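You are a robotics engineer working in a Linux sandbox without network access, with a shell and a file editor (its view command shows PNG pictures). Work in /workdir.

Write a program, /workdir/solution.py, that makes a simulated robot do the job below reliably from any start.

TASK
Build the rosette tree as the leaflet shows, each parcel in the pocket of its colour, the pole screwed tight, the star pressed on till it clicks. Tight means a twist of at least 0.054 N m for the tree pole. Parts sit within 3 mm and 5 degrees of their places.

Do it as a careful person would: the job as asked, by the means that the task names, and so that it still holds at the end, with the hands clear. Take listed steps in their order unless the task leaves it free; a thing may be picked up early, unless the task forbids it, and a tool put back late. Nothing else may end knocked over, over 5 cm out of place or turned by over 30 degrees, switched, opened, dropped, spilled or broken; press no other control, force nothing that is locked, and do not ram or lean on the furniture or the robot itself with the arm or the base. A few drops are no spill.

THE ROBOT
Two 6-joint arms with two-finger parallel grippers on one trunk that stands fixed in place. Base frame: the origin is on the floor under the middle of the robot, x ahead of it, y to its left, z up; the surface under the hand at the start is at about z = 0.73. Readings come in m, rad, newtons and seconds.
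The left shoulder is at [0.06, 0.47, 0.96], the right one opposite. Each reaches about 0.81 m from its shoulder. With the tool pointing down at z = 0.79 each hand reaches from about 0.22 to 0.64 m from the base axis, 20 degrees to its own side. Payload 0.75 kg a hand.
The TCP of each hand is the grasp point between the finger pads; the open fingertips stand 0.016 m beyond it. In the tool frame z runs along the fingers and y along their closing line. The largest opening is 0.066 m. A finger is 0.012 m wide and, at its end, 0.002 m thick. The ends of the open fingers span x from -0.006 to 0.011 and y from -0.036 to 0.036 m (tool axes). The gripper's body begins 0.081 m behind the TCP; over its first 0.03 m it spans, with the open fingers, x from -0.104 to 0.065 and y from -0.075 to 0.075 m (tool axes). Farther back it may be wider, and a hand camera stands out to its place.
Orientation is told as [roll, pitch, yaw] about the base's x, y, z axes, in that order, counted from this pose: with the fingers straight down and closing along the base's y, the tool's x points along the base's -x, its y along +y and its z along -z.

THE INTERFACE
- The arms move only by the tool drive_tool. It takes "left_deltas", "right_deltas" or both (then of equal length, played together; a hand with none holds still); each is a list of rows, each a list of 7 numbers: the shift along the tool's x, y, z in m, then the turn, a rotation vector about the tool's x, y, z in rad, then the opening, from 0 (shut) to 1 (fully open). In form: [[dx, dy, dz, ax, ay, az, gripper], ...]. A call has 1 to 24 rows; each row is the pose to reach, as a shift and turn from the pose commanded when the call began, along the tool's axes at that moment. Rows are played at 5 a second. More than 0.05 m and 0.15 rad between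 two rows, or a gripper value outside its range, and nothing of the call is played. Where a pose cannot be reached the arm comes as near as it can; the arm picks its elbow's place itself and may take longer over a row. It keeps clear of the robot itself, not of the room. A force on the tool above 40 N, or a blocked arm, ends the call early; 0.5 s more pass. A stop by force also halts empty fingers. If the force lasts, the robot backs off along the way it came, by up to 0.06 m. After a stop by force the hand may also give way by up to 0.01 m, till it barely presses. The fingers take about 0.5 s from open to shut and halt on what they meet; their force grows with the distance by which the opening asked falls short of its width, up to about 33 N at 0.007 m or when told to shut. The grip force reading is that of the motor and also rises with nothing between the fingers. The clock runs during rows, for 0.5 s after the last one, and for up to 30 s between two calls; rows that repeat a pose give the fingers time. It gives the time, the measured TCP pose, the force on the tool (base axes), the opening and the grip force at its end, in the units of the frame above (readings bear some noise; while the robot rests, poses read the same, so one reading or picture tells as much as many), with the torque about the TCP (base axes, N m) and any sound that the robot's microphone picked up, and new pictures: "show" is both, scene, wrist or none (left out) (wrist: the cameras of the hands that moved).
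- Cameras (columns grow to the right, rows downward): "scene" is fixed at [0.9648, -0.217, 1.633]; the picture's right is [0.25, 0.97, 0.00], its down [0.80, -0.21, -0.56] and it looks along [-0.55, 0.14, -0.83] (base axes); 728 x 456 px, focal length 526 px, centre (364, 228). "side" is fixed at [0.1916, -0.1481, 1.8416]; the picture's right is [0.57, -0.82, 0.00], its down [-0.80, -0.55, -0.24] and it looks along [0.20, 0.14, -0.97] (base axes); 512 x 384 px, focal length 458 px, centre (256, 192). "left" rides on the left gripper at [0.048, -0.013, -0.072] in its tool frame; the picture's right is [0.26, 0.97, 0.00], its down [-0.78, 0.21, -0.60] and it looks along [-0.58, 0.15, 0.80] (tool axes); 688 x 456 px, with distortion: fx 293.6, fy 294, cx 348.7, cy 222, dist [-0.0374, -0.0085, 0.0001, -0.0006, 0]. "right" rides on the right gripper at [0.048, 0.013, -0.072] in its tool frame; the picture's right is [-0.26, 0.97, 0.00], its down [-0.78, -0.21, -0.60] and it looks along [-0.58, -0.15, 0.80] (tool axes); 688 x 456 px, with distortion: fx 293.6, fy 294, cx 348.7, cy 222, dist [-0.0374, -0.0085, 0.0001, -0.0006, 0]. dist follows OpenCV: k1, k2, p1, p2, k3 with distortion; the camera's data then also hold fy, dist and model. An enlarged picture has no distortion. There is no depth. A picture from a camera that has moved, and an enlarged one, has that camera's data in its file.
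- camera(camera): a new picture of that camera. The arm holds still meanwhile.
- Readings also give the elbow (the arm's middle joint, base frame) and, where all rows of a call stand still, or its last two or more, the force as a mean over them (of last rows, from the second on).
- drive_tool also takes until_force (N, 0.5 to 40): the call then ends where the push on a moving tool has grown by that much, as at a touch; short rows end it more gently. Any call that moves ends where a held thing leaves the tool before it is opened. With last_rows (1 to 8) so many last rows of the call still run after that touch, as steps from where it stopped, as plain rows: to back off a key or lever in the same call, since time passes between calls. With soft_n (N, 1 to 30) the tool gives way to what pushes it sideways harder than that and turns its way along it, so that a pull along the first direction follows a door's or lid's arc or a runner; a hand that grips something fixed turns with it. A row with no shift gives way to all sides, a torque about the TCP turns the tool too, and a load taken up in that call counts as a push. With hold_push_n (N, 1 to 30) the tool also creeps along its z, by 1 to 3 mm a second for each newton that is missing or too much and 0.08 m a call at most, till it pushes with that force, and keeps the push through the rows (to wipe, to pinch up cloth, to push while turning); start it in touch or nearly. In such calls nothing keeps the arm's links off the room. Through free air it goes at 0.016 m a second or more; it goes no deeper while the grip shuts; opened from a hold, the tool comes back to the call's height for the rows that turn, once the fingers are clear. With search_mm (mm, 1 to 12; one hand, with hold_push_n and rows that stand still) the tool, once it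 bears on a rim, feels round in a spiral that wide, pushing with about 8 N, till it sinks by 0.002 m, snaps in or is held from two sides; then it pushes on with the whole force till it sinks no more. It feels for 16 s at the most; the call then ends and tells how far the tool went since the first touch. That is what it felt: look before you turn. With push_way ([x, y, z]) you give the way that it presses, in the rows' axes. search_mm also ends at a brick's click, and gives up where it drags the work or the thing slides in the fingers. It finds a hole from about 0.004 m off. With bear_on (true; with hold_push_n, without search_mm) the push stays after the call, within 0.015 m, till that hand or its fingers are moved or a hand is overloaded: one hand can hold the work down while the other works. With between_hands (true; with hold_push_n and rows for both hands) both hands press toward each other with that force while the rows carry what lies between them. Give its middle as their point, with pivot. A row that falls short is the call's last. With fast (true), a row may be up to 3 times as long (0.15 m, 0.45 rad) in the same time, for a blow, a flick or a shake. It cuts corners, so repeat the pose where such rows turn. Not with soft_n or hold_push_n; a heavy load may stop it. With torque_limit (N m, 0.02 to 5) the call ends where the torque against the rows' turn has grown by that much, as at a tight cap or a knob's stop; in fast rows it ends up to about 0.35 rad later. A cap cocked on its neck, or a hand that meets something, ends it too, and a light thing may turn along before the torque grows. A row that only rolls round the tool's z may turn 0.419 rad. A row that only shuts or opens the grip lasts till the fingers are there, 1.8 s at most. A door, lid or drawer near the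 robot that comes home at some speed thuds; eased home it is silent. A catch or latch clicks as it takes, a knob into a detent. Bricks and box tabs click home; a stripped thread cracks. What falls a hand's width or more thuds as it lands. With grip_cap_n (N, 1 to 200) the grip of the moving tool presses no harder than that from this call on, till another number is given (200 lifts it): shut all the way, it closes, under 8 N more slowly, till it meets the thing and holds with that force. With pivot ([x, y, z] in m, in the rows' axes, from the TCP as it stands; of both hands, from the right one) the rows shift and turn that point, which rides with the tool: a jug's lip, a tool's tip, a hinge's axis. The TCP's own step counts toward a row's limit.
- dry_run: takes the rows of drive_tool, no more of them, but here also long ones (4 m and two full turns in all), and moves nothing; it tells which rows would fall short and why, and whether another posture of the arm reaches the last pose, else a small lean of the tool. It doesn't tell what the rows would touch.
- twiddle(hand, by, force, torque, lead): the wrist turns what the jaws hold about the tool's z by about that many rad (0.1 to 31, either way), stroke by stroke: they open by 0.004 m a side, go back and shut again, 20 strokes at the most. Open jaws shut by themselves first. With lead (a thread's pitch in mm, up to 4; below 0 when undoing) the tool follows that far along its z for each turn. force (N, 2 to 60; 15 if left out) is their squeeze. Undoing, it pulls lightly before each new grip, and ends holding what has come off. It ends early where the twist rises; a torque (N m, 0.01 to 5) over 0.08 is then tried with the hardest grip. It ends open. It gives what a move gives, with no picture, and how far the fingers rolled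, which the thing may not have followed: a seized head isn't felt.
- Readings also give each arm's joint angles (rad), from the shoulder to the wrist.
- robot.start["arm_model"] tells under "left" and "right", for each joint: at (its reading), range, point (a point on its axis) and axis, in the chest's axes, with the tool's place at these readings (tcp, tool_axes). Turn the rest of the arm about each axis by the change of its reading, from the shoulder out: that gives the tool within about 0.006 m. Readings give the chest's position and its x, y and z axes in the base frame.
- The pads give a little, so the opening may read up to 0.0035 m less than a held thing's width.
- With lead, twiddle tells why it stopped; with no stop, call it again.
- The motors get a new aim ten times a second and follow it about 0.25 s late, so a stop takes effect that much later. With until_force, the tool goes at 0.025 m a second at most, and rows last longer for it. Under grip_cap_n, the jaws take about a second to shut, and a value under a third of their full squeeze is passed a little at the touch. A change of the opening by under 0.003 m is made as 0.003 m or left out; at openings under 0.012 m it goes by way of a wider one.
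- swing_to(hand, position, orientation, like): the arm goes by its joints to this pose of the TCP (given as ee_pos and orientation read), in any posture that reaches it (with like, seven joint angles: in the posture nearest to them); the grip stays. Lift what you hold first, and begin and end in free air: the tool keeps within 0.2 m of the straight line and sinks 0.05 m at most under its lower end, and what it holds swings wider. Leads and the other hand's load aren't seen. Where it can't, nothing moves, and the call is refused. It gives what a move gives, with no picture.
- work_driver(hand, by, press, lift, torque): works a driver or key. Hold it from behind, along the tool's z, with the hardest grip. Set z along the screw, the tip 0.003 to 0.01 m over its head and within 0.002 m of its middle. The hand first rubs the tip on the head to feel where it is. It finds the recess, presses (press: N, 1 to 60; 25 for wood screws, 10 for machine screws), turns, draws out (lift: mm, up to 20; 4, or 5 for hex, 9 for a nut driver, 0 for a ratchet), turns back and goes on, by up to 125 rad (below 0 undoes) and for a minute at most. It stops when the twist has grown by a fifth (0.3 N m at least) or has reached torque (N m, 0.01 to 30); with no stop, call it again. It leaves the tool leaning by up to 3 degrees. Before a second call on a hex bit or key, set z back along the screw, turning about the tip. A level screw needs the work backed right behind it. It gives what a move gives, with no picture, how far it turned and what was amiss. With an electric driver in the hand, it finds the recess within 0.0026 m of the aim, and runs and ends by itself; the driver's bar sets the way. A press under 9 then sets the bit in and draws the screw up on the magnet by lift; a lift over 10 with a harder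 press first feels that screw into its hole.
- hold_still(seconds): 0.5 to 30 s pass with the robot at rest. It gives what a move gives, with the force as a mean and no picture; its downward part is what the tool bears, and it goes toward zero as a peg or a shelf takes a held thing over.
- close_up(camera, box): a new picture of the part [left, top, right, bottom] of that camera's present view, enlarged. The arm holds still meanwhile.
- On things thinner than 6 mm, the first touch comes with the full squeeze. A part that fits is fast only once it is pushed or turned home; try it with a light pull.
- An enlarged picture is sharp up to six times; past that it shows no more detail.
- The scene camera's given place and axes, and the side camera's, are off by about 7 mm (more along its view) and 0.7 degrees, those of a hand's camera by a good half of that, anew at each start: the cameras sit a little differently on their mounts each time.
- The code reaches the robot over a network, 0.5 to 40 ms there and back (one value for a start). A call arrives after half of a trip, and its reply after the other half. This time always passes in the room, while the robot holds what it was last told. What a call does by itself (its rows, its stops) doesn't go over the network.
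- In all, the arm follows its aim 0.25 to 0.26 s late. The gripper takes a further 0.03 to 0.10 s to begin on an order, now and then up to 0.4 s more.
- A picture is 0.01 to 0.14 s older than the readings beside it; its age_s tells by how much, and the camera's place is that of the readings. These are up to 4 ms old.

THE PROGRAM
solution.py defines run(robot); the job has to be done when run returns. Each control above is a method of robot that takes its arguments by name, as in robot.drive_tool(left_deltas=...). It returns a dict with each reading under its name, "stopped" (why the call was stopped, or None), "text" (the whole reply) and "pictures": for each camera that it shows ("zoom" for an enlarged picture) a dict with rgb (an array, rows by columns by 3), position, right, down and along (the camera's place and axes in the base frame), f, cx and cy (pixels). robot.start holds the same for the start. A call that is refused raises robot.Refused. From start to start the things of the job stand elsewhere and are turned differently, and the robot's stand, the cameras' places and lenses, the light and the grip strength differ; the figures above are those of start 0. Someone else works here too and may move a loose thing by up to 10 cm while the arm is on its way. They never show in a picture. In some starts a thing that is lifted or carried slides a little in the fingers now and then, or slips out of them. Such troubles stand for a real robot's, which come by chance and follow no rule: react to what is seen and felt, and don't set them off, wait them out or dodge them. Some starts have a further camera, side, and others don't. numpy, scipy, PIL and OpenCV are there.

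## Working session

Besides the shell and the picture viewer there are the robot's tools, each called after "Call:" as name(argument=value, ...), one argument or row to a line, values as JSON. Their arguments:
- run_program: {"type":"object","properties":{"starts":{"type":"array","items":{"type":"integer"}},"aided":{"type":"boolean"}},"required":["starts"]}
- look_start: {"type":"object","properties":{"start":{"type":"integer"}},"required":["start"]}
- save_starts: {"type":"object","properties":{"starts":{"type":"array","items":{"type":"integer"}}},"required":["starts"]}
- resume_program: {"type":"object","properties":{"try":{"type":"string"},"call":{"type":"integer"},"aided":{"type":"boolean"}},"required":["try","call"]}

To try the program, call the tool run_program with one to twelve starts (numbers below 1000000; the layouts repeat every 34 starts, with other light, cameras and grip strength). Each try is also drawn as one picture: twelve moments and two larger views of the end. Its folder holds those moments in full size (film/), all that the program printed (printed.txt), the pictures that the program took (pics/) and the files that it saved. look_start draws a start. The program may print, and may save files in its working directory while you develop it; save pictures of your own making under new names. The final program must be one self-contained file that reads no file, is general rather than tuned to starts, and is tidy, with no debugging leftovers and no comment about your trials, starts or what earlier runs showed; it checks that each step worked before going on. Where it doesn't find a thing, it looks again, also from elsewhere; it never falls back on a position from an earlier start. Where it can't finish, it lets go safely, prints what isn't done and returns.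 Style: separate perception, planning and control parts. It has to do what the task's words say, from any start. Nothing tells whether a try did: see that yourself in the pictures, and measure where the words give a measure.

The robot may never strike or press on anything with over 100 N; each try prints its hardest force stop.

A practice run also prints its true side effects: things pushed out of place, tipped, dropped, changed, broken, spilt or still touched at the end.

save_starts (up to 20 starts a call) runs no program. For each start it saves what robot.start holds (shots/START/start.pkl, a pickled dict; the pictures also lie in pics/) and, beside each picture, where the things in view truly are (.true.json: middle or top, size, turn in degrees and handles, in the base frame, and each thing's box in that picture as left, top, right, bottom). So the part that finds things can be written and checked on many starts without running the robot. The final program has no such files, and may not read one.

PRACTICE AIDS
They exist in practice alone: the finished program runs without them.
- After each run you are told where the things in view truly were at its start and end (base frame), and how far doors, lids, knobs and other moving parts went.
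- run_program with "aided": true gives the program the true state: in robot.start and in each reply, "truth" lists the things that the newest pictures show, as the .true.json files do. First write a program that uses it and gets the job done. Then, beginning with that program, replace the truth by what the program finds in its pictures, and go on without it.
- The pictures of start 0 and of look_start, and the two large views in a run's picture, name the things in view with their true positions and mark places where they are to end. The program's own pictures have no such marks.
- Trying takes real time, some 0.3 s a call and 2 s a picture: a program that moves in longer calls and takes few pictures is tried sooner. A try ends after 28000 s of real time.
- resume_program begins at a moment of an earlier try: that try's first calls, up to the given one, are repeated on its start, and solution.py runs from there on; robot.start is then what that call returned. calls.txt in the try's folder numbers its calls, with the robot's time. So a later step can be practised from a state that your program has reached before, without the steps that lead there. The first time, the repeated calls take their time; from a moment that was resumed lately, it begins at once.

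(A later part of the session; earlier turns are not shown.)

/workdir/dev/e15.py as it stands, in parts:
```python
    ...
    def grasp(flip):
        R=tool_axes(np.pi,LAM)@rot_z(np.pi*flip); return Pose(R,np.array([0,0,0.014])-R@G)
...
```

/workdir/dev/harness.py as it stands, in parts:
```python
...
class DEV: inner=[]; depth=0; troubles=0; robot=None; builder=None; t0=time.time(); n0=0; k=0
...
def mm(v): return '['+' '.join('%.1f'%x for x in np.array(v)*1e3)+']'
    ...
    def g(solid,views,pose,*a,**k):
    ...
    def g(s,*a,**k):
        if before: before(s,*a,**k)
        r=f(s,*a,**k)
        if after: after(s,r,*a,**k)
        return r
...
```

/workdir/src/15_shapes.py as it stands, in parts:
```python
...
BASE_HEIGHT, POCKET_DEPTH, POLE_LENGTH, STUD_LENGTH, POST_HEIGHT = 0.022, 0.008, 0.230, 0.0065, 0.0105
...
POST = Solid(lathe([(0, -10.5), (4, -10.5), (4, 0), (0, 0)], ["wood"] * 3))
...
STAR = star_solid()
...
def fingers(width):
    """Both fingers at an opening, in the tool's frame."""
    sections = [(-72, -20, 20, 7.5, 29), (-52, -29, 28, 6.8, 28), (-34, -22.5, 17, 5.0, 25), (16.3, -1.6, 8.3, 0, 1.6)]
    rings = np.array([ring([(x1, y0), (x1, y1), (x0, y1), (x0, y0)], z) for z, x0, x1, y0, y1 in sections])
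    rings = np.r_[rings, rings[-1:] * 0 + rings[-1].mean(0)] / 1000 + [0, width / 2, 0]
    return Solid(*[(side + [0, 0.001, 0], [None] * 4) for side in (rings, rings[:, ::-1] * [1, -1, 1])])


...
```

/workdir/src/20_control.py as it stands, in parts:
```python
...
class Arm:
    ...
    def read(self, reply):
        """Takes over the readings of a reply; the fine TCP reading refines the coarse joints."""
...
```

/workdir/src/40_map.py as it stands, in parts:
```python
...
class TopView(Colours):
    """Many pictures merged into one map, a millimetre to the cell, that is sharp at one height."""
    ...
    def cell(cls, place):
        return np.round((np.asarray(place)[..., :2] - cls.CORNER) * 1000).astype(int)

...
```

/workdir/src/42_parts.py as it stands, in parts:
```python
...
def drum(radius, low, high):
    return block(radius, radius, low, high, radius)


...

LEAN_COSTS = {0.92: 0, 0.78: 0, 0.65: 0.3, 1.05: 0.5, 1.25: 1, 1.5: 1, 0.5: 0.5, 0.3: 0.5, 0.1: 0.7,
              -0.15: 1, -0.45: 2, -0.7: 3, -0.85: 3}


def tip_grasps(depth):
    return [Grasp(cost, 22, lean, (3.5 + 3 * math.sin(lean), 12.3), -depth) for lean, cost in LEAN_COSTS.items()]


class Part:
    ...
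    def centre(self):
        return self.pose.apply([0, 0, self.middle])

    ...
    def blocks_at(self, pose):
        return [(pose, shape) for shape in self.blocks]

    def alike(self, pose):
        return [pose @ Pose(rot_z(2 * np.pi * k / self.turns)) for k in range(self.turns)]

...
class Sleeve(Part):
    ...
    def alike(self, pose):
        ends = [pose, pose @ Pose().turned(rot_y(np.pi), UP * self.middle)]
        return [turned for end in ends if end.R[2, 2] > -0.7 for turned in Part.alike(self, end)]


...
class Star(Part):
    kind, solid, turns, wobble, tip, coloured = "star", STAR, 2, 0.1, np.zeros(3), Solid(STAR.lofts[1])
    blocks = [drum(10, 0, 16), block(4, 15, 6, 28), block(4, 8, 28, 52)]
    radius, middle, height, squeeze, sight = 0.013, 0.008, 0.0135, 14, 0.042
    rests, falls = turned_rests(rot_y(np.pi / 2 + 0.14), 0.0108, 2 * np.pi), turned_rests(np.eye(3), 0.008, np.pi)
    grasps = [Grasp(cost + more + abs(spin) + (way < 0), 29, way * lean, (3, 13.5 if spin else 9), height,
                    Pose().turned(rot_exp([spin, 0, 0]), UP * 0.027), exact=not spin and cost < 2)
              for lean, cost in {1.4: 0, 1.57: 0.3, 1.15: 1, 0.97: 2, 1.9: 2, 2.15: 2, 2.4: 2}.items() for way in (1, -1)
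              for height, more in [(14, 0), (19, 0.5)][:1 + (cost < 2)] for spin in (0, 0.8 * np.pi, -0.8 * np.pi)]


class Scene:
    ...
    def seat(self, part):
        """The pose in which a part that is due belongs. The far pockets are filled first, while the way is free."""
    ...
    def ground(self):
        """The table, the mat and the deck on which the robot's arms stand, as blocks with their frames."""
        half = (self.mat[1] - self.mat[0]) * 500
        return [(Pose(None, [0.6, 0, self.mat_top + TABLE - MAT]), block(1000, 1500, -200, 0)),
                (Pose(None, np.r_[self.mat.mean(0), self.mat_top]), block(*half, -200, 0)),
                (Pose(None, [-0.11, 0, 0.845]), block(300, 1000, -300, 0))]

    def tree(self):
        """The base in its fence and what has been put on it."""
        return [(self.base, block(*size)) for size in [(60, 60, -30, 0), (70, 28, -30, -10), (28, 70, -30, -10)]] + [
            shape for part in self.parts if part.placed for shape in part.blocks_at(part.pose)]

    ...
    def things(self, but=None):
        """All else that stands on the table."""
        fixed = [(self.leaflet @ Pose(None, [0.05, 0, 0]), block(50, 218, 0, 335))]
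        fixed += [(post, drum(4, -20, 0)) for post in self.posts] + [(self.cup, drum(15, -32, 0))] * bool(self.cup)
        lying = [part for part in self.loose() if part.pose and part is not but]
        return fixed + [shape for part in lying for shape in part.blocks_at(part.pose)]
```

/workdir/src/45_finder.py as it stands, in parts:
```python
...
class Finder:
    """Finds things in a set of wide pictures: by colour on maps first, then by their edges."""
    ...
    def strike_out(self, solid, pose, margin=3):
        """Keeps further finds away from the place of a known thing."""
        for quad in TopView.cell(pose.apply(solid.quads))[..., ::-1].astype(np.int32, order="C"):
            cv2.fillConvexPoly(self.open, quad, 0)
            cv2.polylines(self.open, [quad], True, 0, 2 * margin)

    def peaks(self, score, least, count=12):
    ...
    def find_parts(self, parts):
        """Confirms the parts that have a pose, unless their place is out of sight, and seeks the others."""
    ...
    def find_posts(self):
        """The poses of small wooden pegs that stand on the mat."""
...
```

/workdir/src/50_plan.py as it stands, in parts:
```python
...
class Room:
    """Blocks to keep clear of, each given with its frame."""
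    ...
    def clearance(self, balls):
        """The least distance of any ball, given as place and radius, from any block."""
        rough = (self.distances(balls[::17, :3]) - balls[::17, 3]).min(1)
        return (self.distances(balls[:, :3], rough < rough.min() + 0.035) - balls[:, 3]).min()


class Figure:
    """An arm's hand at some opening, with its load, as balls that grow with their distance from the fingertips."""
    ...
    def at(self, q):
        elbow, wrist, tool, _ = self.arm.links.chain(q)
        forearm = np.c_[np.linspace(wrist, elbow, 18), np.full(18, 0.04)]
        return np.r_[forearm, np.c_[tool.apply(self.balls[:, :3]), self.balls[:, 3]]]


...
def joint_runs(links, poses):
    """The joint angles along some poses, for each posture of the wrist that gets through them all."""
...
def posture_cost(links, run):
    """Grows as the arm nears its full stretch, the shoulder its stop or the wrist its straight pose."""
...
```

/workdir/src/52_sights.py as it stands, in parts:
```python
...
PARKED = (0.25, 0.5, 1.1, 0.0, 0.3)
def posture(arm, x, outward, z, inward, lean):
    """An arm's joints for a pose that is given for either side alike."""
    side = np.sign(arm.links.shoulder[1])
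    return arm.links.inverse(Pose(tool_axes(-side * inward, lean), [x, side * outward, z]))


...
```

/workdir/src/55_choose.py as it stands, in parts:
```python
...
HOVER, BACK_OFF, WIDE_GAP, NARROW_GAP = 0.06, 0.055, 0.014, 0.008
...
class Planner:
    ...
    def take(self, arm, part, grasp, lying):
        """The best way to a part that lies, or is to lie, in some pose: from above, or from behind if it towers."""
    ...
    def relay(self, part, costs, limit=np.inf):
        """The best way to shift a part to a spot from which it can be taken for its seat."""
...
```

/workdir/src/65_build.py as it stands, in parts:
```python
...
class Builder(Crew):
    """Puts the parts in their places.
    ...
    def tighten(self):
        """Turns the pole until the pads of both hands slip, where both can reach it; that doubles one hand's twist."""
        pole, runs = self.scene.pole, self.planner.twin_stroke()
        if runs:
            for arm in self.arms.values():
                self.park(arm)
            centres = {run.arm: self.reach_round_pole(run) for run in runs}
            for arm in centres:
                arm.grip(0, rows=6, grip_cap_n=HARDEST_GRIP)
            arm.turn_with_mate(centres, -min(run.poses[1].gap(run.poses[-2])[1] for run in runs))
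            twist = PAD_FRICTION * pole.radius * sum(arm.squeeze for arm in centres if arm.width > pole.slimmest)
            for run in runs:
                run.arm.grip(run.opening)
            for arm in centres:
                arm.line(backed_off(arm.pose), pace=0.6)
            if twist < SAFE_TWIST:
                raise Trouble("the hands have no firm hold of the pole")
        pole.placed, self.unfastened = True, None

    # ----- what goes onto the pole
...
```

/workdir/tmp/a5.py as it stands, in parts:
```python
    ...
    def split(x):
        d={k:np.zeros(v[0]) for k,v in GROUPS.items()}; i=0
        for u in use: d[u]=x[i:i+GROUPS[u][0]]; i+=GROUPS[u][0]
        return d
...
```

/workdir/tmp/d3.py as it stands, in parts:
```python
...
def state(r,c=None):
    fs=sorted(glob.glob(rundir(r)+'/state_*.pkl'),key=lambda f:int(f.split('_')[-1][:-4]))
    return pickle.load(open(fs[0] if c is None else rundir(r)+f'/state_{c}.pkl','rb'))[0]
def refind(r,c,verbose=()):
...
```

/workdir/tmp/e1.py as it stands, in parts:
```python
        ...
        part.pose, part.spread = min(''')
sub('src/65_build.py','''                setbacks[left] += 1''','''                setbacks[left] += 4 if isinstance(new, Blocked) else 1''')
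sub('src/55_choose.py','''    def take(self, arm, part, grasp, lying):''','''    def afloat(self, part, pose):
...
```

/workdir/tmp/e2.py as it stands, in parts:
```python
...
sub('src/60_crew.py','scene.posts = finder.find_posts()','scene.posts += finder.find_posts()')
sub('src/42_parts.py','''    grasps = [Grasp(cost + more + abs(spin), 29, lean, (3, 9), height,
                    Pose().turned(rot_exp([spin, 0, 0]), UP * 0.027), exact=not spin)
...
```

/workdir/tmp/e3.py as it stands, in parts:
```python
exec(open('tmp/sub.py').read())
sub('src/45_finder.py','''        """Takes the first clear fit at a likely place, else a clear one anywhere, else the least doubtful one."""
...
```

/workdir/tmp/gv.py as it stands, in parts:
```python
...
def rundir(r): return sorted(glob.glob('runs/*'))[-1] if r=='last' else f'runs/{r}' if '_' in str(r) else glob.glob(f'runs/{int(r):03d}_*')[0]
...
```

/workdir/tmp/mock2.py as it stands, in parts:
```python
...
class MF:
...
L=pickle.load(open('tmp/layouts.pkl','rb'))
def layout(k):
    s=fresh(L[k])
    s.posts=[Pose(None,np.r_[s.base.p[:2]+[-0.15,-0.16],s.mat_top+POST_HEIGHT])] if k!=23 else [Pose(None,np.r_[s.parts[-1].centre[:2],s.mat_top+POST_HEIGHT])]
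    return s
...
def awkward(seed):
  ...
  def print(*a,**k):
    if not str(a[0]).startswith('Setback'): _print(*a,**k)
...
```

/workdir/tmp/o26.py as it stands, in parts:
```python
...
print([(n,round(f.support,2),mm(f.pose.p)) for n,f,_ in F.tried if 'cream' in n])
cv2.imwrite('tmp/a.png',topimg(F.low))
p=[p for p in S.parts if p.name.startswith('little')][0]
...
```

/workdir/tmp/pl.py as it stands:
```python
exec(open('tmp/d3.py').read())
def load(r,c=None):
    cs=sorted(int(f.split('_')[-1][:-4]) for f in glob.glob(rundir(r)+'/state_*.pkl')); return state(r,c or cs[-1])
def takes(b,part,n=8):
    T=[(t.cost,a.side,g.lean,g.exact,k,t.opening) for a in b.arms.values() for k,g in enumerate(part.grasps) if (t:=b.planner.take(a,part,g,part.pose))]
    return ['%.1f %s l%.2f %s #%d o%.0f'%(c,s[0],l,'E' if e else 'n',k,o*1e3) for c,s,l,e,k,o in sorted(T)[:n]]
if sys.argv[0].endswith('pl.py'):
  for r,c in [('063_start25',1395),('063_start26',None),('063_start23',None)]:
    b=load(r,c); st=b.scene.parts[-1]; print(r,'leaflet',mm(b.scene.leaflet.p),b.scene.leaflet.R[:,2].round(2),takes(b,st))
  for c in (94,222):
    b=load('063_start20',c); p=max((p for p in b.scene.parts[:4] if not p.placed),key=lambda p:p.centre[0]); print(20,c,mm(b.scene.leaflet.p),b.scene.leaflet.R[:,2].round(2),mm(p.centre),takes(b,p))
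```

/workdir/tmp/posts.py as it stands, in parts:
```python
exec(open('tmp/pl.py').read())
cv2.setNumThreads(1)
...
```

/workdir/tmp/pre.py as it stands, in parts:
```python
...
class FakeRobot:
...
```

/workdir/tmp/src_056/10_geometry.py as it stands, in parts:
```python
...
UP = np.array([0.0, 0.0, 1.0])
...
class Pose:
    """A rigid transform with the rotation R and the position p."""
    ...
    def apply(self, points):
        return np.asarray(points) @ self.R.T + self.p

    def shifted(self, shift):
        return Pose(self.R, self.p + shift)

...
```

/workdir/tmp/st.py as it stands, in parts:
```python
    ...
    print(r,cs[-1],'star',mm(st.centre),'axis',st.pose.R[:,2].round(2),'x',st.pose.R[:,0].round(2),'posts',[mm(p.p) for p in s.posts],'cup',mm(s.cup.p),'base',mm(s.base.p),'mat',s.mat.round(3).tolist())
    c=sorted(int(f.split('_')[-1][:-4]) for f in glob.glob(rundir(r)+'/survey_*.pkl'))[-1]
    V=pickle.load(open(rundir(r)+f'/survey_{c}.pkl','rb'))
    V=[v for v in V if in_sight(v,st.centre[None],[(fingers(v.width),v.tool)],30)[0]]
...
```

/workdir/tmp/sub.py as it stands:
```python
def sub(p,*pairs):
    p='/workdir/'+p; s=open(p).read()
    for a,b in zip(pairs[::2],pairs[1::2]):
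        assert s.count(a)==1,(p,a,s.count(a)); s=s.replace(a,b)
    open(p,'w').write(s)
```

```bash
cd /workdir && (OMP_NUM_THREADS=1 timeout 3000 python3 tmp/mock2.py R{1..20} > tmp/m1.txt 2>&1 &); head -5 runs/063_start23/printed.txt; ls runs/063_start23/ | grep survey | head -30 | tr '\n' ' '; cat > tmp/o23.py <<'E'
exec(open('tmp/pl.py').read())
r='063_start23'; c=sorted(int(f.split('_')[-1][:-4]) for f in glob.glob(rundir(r)+'/survey_*.pkl'))[1]
b=state(r); V=pickle.load(open(rundir(r)+f'/survey_{c}.pkl','rb'))
for v in V: v.screens=[(fingers(v.width),v.tool)]
S=b.scene; S.posts=[]; st=S.parts[-1]; print(c,st.pose and mm(st.pose.p)); st.pose=None
F=Finder(S,V,b.casts,1); F.find_parts(S.parts); print(mm(st.pose.p),st.pose.R.round(2),[mm(p.p) for p in S.posts])
b.planner.scene=S
for a in b.arms.values(): a.motor=posture(a,*PARKED)-a.offsets
costs={(arm, grasp): 0 for arm in b.arms.values() for grasp in st.grasps if grasp.exact}
e=b.planner.relay(st,costs); g=e.take.grasp; print(e.cost,e.take.arm.side,g.lean,st.grasps.index(g),'tool',mm(e.take.poses[-1].p),e.take.poses[-1].R.round(2),'spot',mm(e.spot.p),e.spot.R.round(2))
d=b.planner.take(e.take.arm,st,g.firm,e.spot); print('down',d.poses[-1].R.round(2))
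print(takes(b,st,20))
# picture: fingers and star in the star's frame
im=np.full((500,1000,3),255,np.uint8)
for sol,pose,col in [(STAR,Pose(),(0,160,255)),(fingers(g.width),g.pose,(0,0,0)),(POST,Pose(None,UP*POST_HEIGHT),(0,0,255))]:
    for q in pose.apply(sol.quads):
        for k,ax in enumerate((0,1)):
            cv2.polylines(im,[np.int32(np.c_[250+500*k+q[:,ax]*3500,450-q[:,2]*3500])],True,col,1)
cv2.imwrite('tmp/a.png',im)
E
OMP_NUM_THREADS=1 python3 tmp/o23.py
```

```text
Setback: not all parts have been found.
Setback: there is no way to bring the gold star.
Setback: there is no way to bring the gold star.
Setback: there is no way to bring the gold star.
Setback: there is no way to bring the gold star.
survey_1583.pkl survey_1665.pkl survey_1746.pkl survey_1844.pkl survey_190.pkl survey_1942.pkl survey_2034.pkl survey_2132.pkl survey_2230.pkl survey_2326.pkl survey_2424.pkl survey_2522.pkl survey_2602.pkl survey_2688.pkl survey_2786.pkl survey_2884.pkl survey_2956.pkl survey_94.pkl 190 [368.8 -170.2 740.6]
[368.9 -170.2 740.7] [[ 1.    0.   -0.01]
 [-0.    1.   -0.  ]
 [ 0.01  0.    1.  ]] ['[368.8 -170.2 750.5]']
10.151669697767254 right 2.4 55 tool [379.8 -183.4 784.1] [[-0.74 -0.   -0.67]
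 [-0.4   0.81  0.44]
 [ 0.54  0.59 -0.6 ]] spot [420.5 -295.4 751.9] [[ 0.07 -0.87 -0.5 ]
 [-0.12 -0.5   0.86]
 [-0.99  0.   -0.14]]
down [[-0.56  0.41  0.72]
 [ 0.18  0.91 -0.38]
 [-0.81 -0.08 -0.59]]
['5.5 r l-2.40 n #58 o43', '5.7 r l-2.40 n #59 o43', '5.8 l l-2.40 n #59 o43', '5.9 r l2.40 n #55 o43']
```

View /workdir/tmp/a.png

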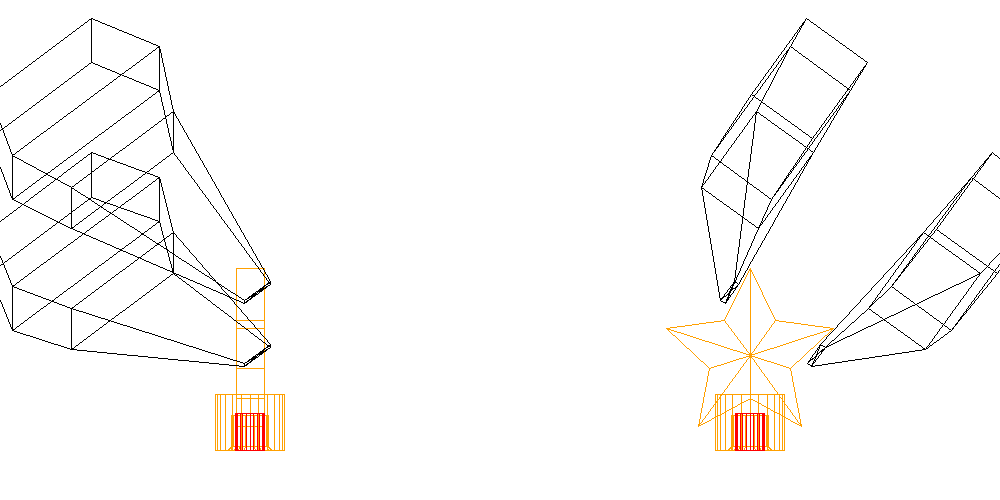

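Call:
run_program(
  starts=[224,227,229,230],
)

```text
start 224: the program ran to its end; ended at 2332 s after 1913 calls; force stops 0; side effects: none; picture: runs/064_start224/film.png
truly, at the start (base frame, m): red toy parcel middle [0.398, -0.212, 0.751], turned -53.0 degrees; blue toy parcel middle [0.336, 0.028, 0.751], turned -133.0 degrees; red toy parcel middle [0.618, -0.019, 0.751], turned 65.0 degrees; blue toy parcel middle [0.308, -0.107, 0.751], turned -172.0 degrees; tree trunk middle [0.585, 0.097, 0.764], turned -33.0 degrees; giant green rosette middle [0.574, 0.286, 0.751], turned -87.0 degrees; red spacer bead middle [0.381, 0.289, 0.744], turned -164.0 degrees; huge cream rosette middle [0.587, -0.28, 0.751], turned -90.0 degrees; red spacer bead middle [0.299, 0.293, 0.744], turned 93.0 degrees; large green rosette middle [0.492, -0.167, 0.75], turned -90.0 degrees; red spacer bead middle [0.332, 0.241, 0.744], turned 149.0 degrees; medium cream rosette middle [0.442, 0.178, 0.75], turned 83.0 degrees; red spacer bead middle [0.304, 0.105, 0.744], turned -99.0 degrees; small green rosette middle [0.454, -0.345, 0.75], turned -134.0 degrees; red spacer bead middle [0.402, 0.015, 0.744], turned 72.0 degrees; little cream rosette middle [0.45, 0.325, 0.749], turned 157.0 degrees
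truly, at the end (base frame, m): red toy parcel middle [0.557, -0.045, 0.765], turned 180.0 degrees; blue toy parcel middle [0.557, 0.026, 0.765], turned 0.0 degrees; red toy parcel middle [0.486, 0.026, 0.765], turned 0.0 degrees; blue toy parcel middle [0.486, -0.045, 0.765], turned 90.0 degrees; tree trunk middle [0.522, -0.01, 0.786], turned -54.0 degrees; giant green rosette middle [0.522, -0.01, 0.814], turned -174.0 degrees; red spacer bead middle [0.521, -0.01, 0.905], turned 168.0 degrees; huge cream rosette middle [0.521, -0.01, 0.839], turned -131.0 degrees; red spacer bead middle [0.521, -0.01, 0.955], turned 133.0 degrees; large green rosette middle [0.522, -0.01, 0.864], turned -143.0 degrees; red spacer bead middle [0.522, -0.01, 0.93], turned 126.0 degrees; medium cream rosette middle [0.522, -0.01, 0.889], turned 57.0 degrees; red spacer bead middle [0.522, -0.01, 0.855], turned -98.0 degrees; small green rosette middle [0.522, -0.01, 0.914], turned -141.0 degrees; red spacer bead middle [0.522, -0.01, 0.88], turned 117.0 degrees; little cream rosette middle [0.521, -0.01, 0.94], turned 127.0 degrees
Setback: the red bead does not lie as it was seen.
Setback: the red bead does not lie as it was seen.
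Setback: the red bead does not lie as it was seen.
Setback: the red bead does not lie as it was seen.
The tree is built.
calls 1885 real 3139s

start 227: the program ran to its end; ended at 2622 s after 2182 calls; force stops 0; side effects: none; picture: runs/064_start227/film.png
truly, at the start (base frame, m): red toy parcel middle [0.306, -0.022, 0.751], turned 149.0 degrees; blue toy parcel middle [0.313, 0.094, 0.751], turned 2.0 degrees; red toy parcel middle [0.347, 0.022, 0.751], turned -85.0 degrees; blue toy parcel middle [0.371, -0.064, 0.751], turned 39.0 degrees; tree trunk middle [0.607, 0.149, 0.764], turned 121.0 degrees; giant green rosette middle [0.591, 0.332, 0.751], turned 178.0 degrees; red spacer bead middle [0.369, 0.167, 0.744], turned 57.0 degrees; huge cream rosette middle [0.649, -0.335, 0.751], turned 96.0 degrees; red spacer bead middle [0.428, 0.128, 0.744], turned -110.0 degrees; large green rosette middle [0.511, -0.158, 0.75], turned -128.0 degrees; red spacer bead middle [0.304, 0.173, 0.744], turned 18.0 degrees; medium cream rosette middle [0.338, 0.351, 0.748], turned 92.0 degrees; red spacer bead middle [0.41, 0.069, 0.744], turned 1.0 degrees; small green rosette middle [0.526, -0.328, 0.75], turned -101.0 degrees; red spacer bead middle [0.511, 0.112, 0.744], turned 38.0 degrees; little cream rosette middle [0.464, 0.284, 0.749], turned 1.0 degrees
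truly, at the end (base frame, m): red toy parcel middle [0.486, 0.026, 0.765], turned 90.0 degrees; blue toy parcel middle [0.557, 0.026, 0.765], turned 90.0 degrees; red toy parcel middle [0.557, -0.046, 0.765], turned 180.0 degrees; blue toy parcel middle [0.486, -0.046, 0.765], turned 0.0 degrees; tree trunk middle [0.522, -0.01, 0.786], turned 38.0 degrees; giant green rosette middle [0.522, -0.01, 0.814], turned 170.0 degrees; red spacer bead middle [0.521, -0.01, 0.93], turned 24.0 degrees; huge cream rosette middle [0.521, -0.011, 0.839], turned 69.0 degrees; red spacer bead middle [0.522, -0.011, 0.856], turned -143.0 degrees; large green rosette middle [0.522, -0.011, 0.864], turned 173.0 degrees; red spacer bead middle [0.521, -0.01, 0.955], turned 55.0 degrees; medium cream rosette middle [0.521, -0.01, 0.889], turned 25.0 degrees; red spacer bead middle [0.522, -0.011, 0.905], turned 8.0 degrees; small green rosette middle [0.521, -0.01, 0.914], turned -37.0 degrees; red spacer bead middle [0.522, -0.011, 0.831], turned 26.0 degrees; little cream rosette middle [0.522, -0.01, 0.94], turned -8.0 degrees
Setback: not all parts have been found.
Setback: the blue parcel does not go into its pocket.
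Setback: the pole's stud does not go into the base.
Setback: the red bead does not lie as it was seen.
Setback: the red bead does not lie as it was seen.
Setback: the red bead does not lie as it was seen.
Setback: the red bead does not lie as it was seen.
Setback: the red bead does not lie as it was seen.
The tree is built.
calls 2164 real 3259s

start 229: the program ran to its end; ended at 2601 s after 2194 calls; force stops 0; side effects: none; picture: runs/064_start229/film.png
truly, at the start (base frame, m): red toy parcel middle [0.412, -0.025, 0.751], turned -159.0 degrees; blue toy parcel middle [0.471, -0.007, 0.751], turned 164.0 degrees; red toy parcel middle [0.383, 0.041, 0.751], turned 94.0 degrees; blue toy parcel middle [0.368, -0.089, 0.751], turned -122.0 degrees; tree trunk middle [0.639, 0.382, 0.755], turned -37.0 degrees; giant green rosette middle [0.632, 0.252, 0.751], turned -90.0 degrees; red spacer bead middle [0.456, 0.141, 0.744], turned -147.0 degrees; huge cream rosette middle [0.721, -0.318, 0.751], turned -180.0 degrees; red spacer bead middle [0.352, 0.219, 0.744], turned 104.0 degrees; large green rosette middle [0.542, -0.167, 0.75], turned -90.0 degrees; red spacer bead middle [0.491, 0.376, 0.735], turned -87.0 degrees; medium cream rosette middle [0.542, 0.14, 0.75], turned -90.0 degrees; red spacer bead middle [0.358, -0.005, 0.744], turned 11.0 degrees; small green rosette middle [0.469, -0.345, 0.75], turned -60.0 degrees; red spacer bead middle [0.459, 0.053, 0.744], turned 47.0 degrees; little cream rosette middle [0.479, 0.305, 0.749], turned -132.0 degrees
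truly, at the end (base frame, m): red toy parcel middle [0.607, -0.046, 0.765], turned 180.0 degrees; blue toy parcel middle [0.537, -0.045, 0.765], turned 90.0 degrees; red toy parcel middle [0.537, 0.026, 0.765], turned 180.0 degrees; blue toy parcel middle [0.608, 0.025, 0.765], turned -90.0 degrees; tree trunk middle [0.572, -0.009, 0.786], turned -38.0 degrees; giant green rosette middle [0.572, -0.01, 0.814], turned -65.0 degrees; huge cream rosette middle [0.572, -0.01, 0.839], turned -168.0 degrees; large green rosette middle [0.572, -0.01, 0.864], turned -98.0 degrees; red spacer bead middle [0.572, -0.01, 0.955], turned -113.0 degrees; medium cream rosette middle [0.572, -0.01, 0.889], turned -51.0 degrees; red spacer bead middle [0.572, -0.01, 0.93], turned -37.0 degrees; small green rosette middle [0.572, -0.01, 0.914], turned -38.0 degrees; red spacer bead middle [0.572, -0.01, 0.855], turned 83.0 degrees; little cream rosette middle [0.572, -0.01, 0.94], turned -157.0 degrees; red spacer bead middle [0.572, -0.01, 0.88], turned -5.0 degrees; tiny green rosette middle [0.572, -0.01, 0.965], turned 115.0 degrees
Setback: the blue parcel does not go into its pocket.
Setback: the pole's stud does not go into the base.
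Setback: the red bead does not lie as it was seen.
Setback: the red bead does not lie as it was seen.
Setback: the red bead does not lie as it was seen.
Setback: the red bead does not lie as it was seen.
Setback: the red bead does not lie as it was seen.
Setback: the gold star does not lie as it was seen.
The tree is built.
calls 2179 real 3558s

start 230: the program ran to its end; ended at 2449 s after 1993 calls; force stops 0; side effects: none; picture: runs/064_start230/film.png
truly, at the start (base frame, m): red toy parcel middle [0.361, -0.116, 0.751], turned 3.0 degrees; blue toy parcel middle [0.295, 0.144, 0.751], turned 70.0 degrees; red toy parcel middle [0.342, 0.153, 0.751], turned 16.0 degrees; blue toy parcel middle [0.276, -0.1, 0.751], turned -159.0 degrees; tree trunk middle [0.569, 0.113, 0.764], turned -118.0 degrees; giant green rosette middle [0.577, 0.363, 0.751], turned 103.0 degrees; red spacer bead middle [0.39, 0.325, 0.744], turned 110.0 degrees; huge cream rosette middle [0.571, -0.303, 0.751], turned -72.0 degrees; red spacer bead middle [0.315, 0.247, 0.744], turned 50.0 degrees; large green rosette middle [0.465, -0.123, 0.75], turned 113.0 degrees; red spacer bead middle [0.248, 0.309, 0.744], turned -49.0 degrees; medium cream rosette middle [0.442, 0.19, 0.75], turned -90.0 degrees; red spacer bead middle [0.253, 0.082, 0.744], turned -158.0 degrees; small green rosette middle [0.443, -0.263, 0.75], turned -178.0 degrees; red spacer bead middle [0.364, 0.085, 0.744], turned 139.0 degrees; little cream rosette middle [0.279, 0.388, 0.749], turned 152.0 degrees
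truly, at the end (base frame, m): red toy parcel middle [0.507, 0.004, 0.765], turned -1.0 degrees; blue toy parcel middle [0.507, 0.075, 0.765], turned 89.0 degrees; red toy parcel middle [0.437, 0.076, 0.765], turned -91.0 degrees; blue toy parcel middle [0.436, 0.004, 0.765], turned 179.0 degrees; tree trunk middle [0.472, 0.041, 0.786], turned -124.0 degrees; giant green rosette middle [0.472, 0.041, 0.814], turned 7.0 degrees; huge cream rosette middle [0.471, 0.04, 0.839], turned -37.0 degrees; red spacer bead middle [0.472, 0.04, 0.905], turned 35.0 degrees; large green rosette middle [0.472, 0.04, 0.864], turned 160.0 degrees; red spacer bead middle [0.471, 0.04, 0.955], turned 8.0 degrees; medium cream rosette middle [0.472, 0.04, 0.889], turned -98.0 degrees; red spacer bead middle [0.471, 0.04, 0.93], turned -52.0 degrees; small green rosette middle [0.471, 0.04, 0.914], turned 178.0 degrees; red spacer bead middle [0.472, 0.04, 0.855], turned 128.0 degrees; little cream rosette middle [0.471, 0.04, 0.94], turned 176.0 degrees; red spacer bead middle [0.472, 0.041, 0.831], turned 52.0 degrees
Setback: the red bead does not lie as it was seen.
Setback: the red bead does not lie as it was seen.
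Setback: the red bead does not lie as it was seen.
Setback: the red bead does not lie as it was seen.
Setback: the red bead does not lie as it was seen.
The tree is built.
calls 1970 real 3159s
```

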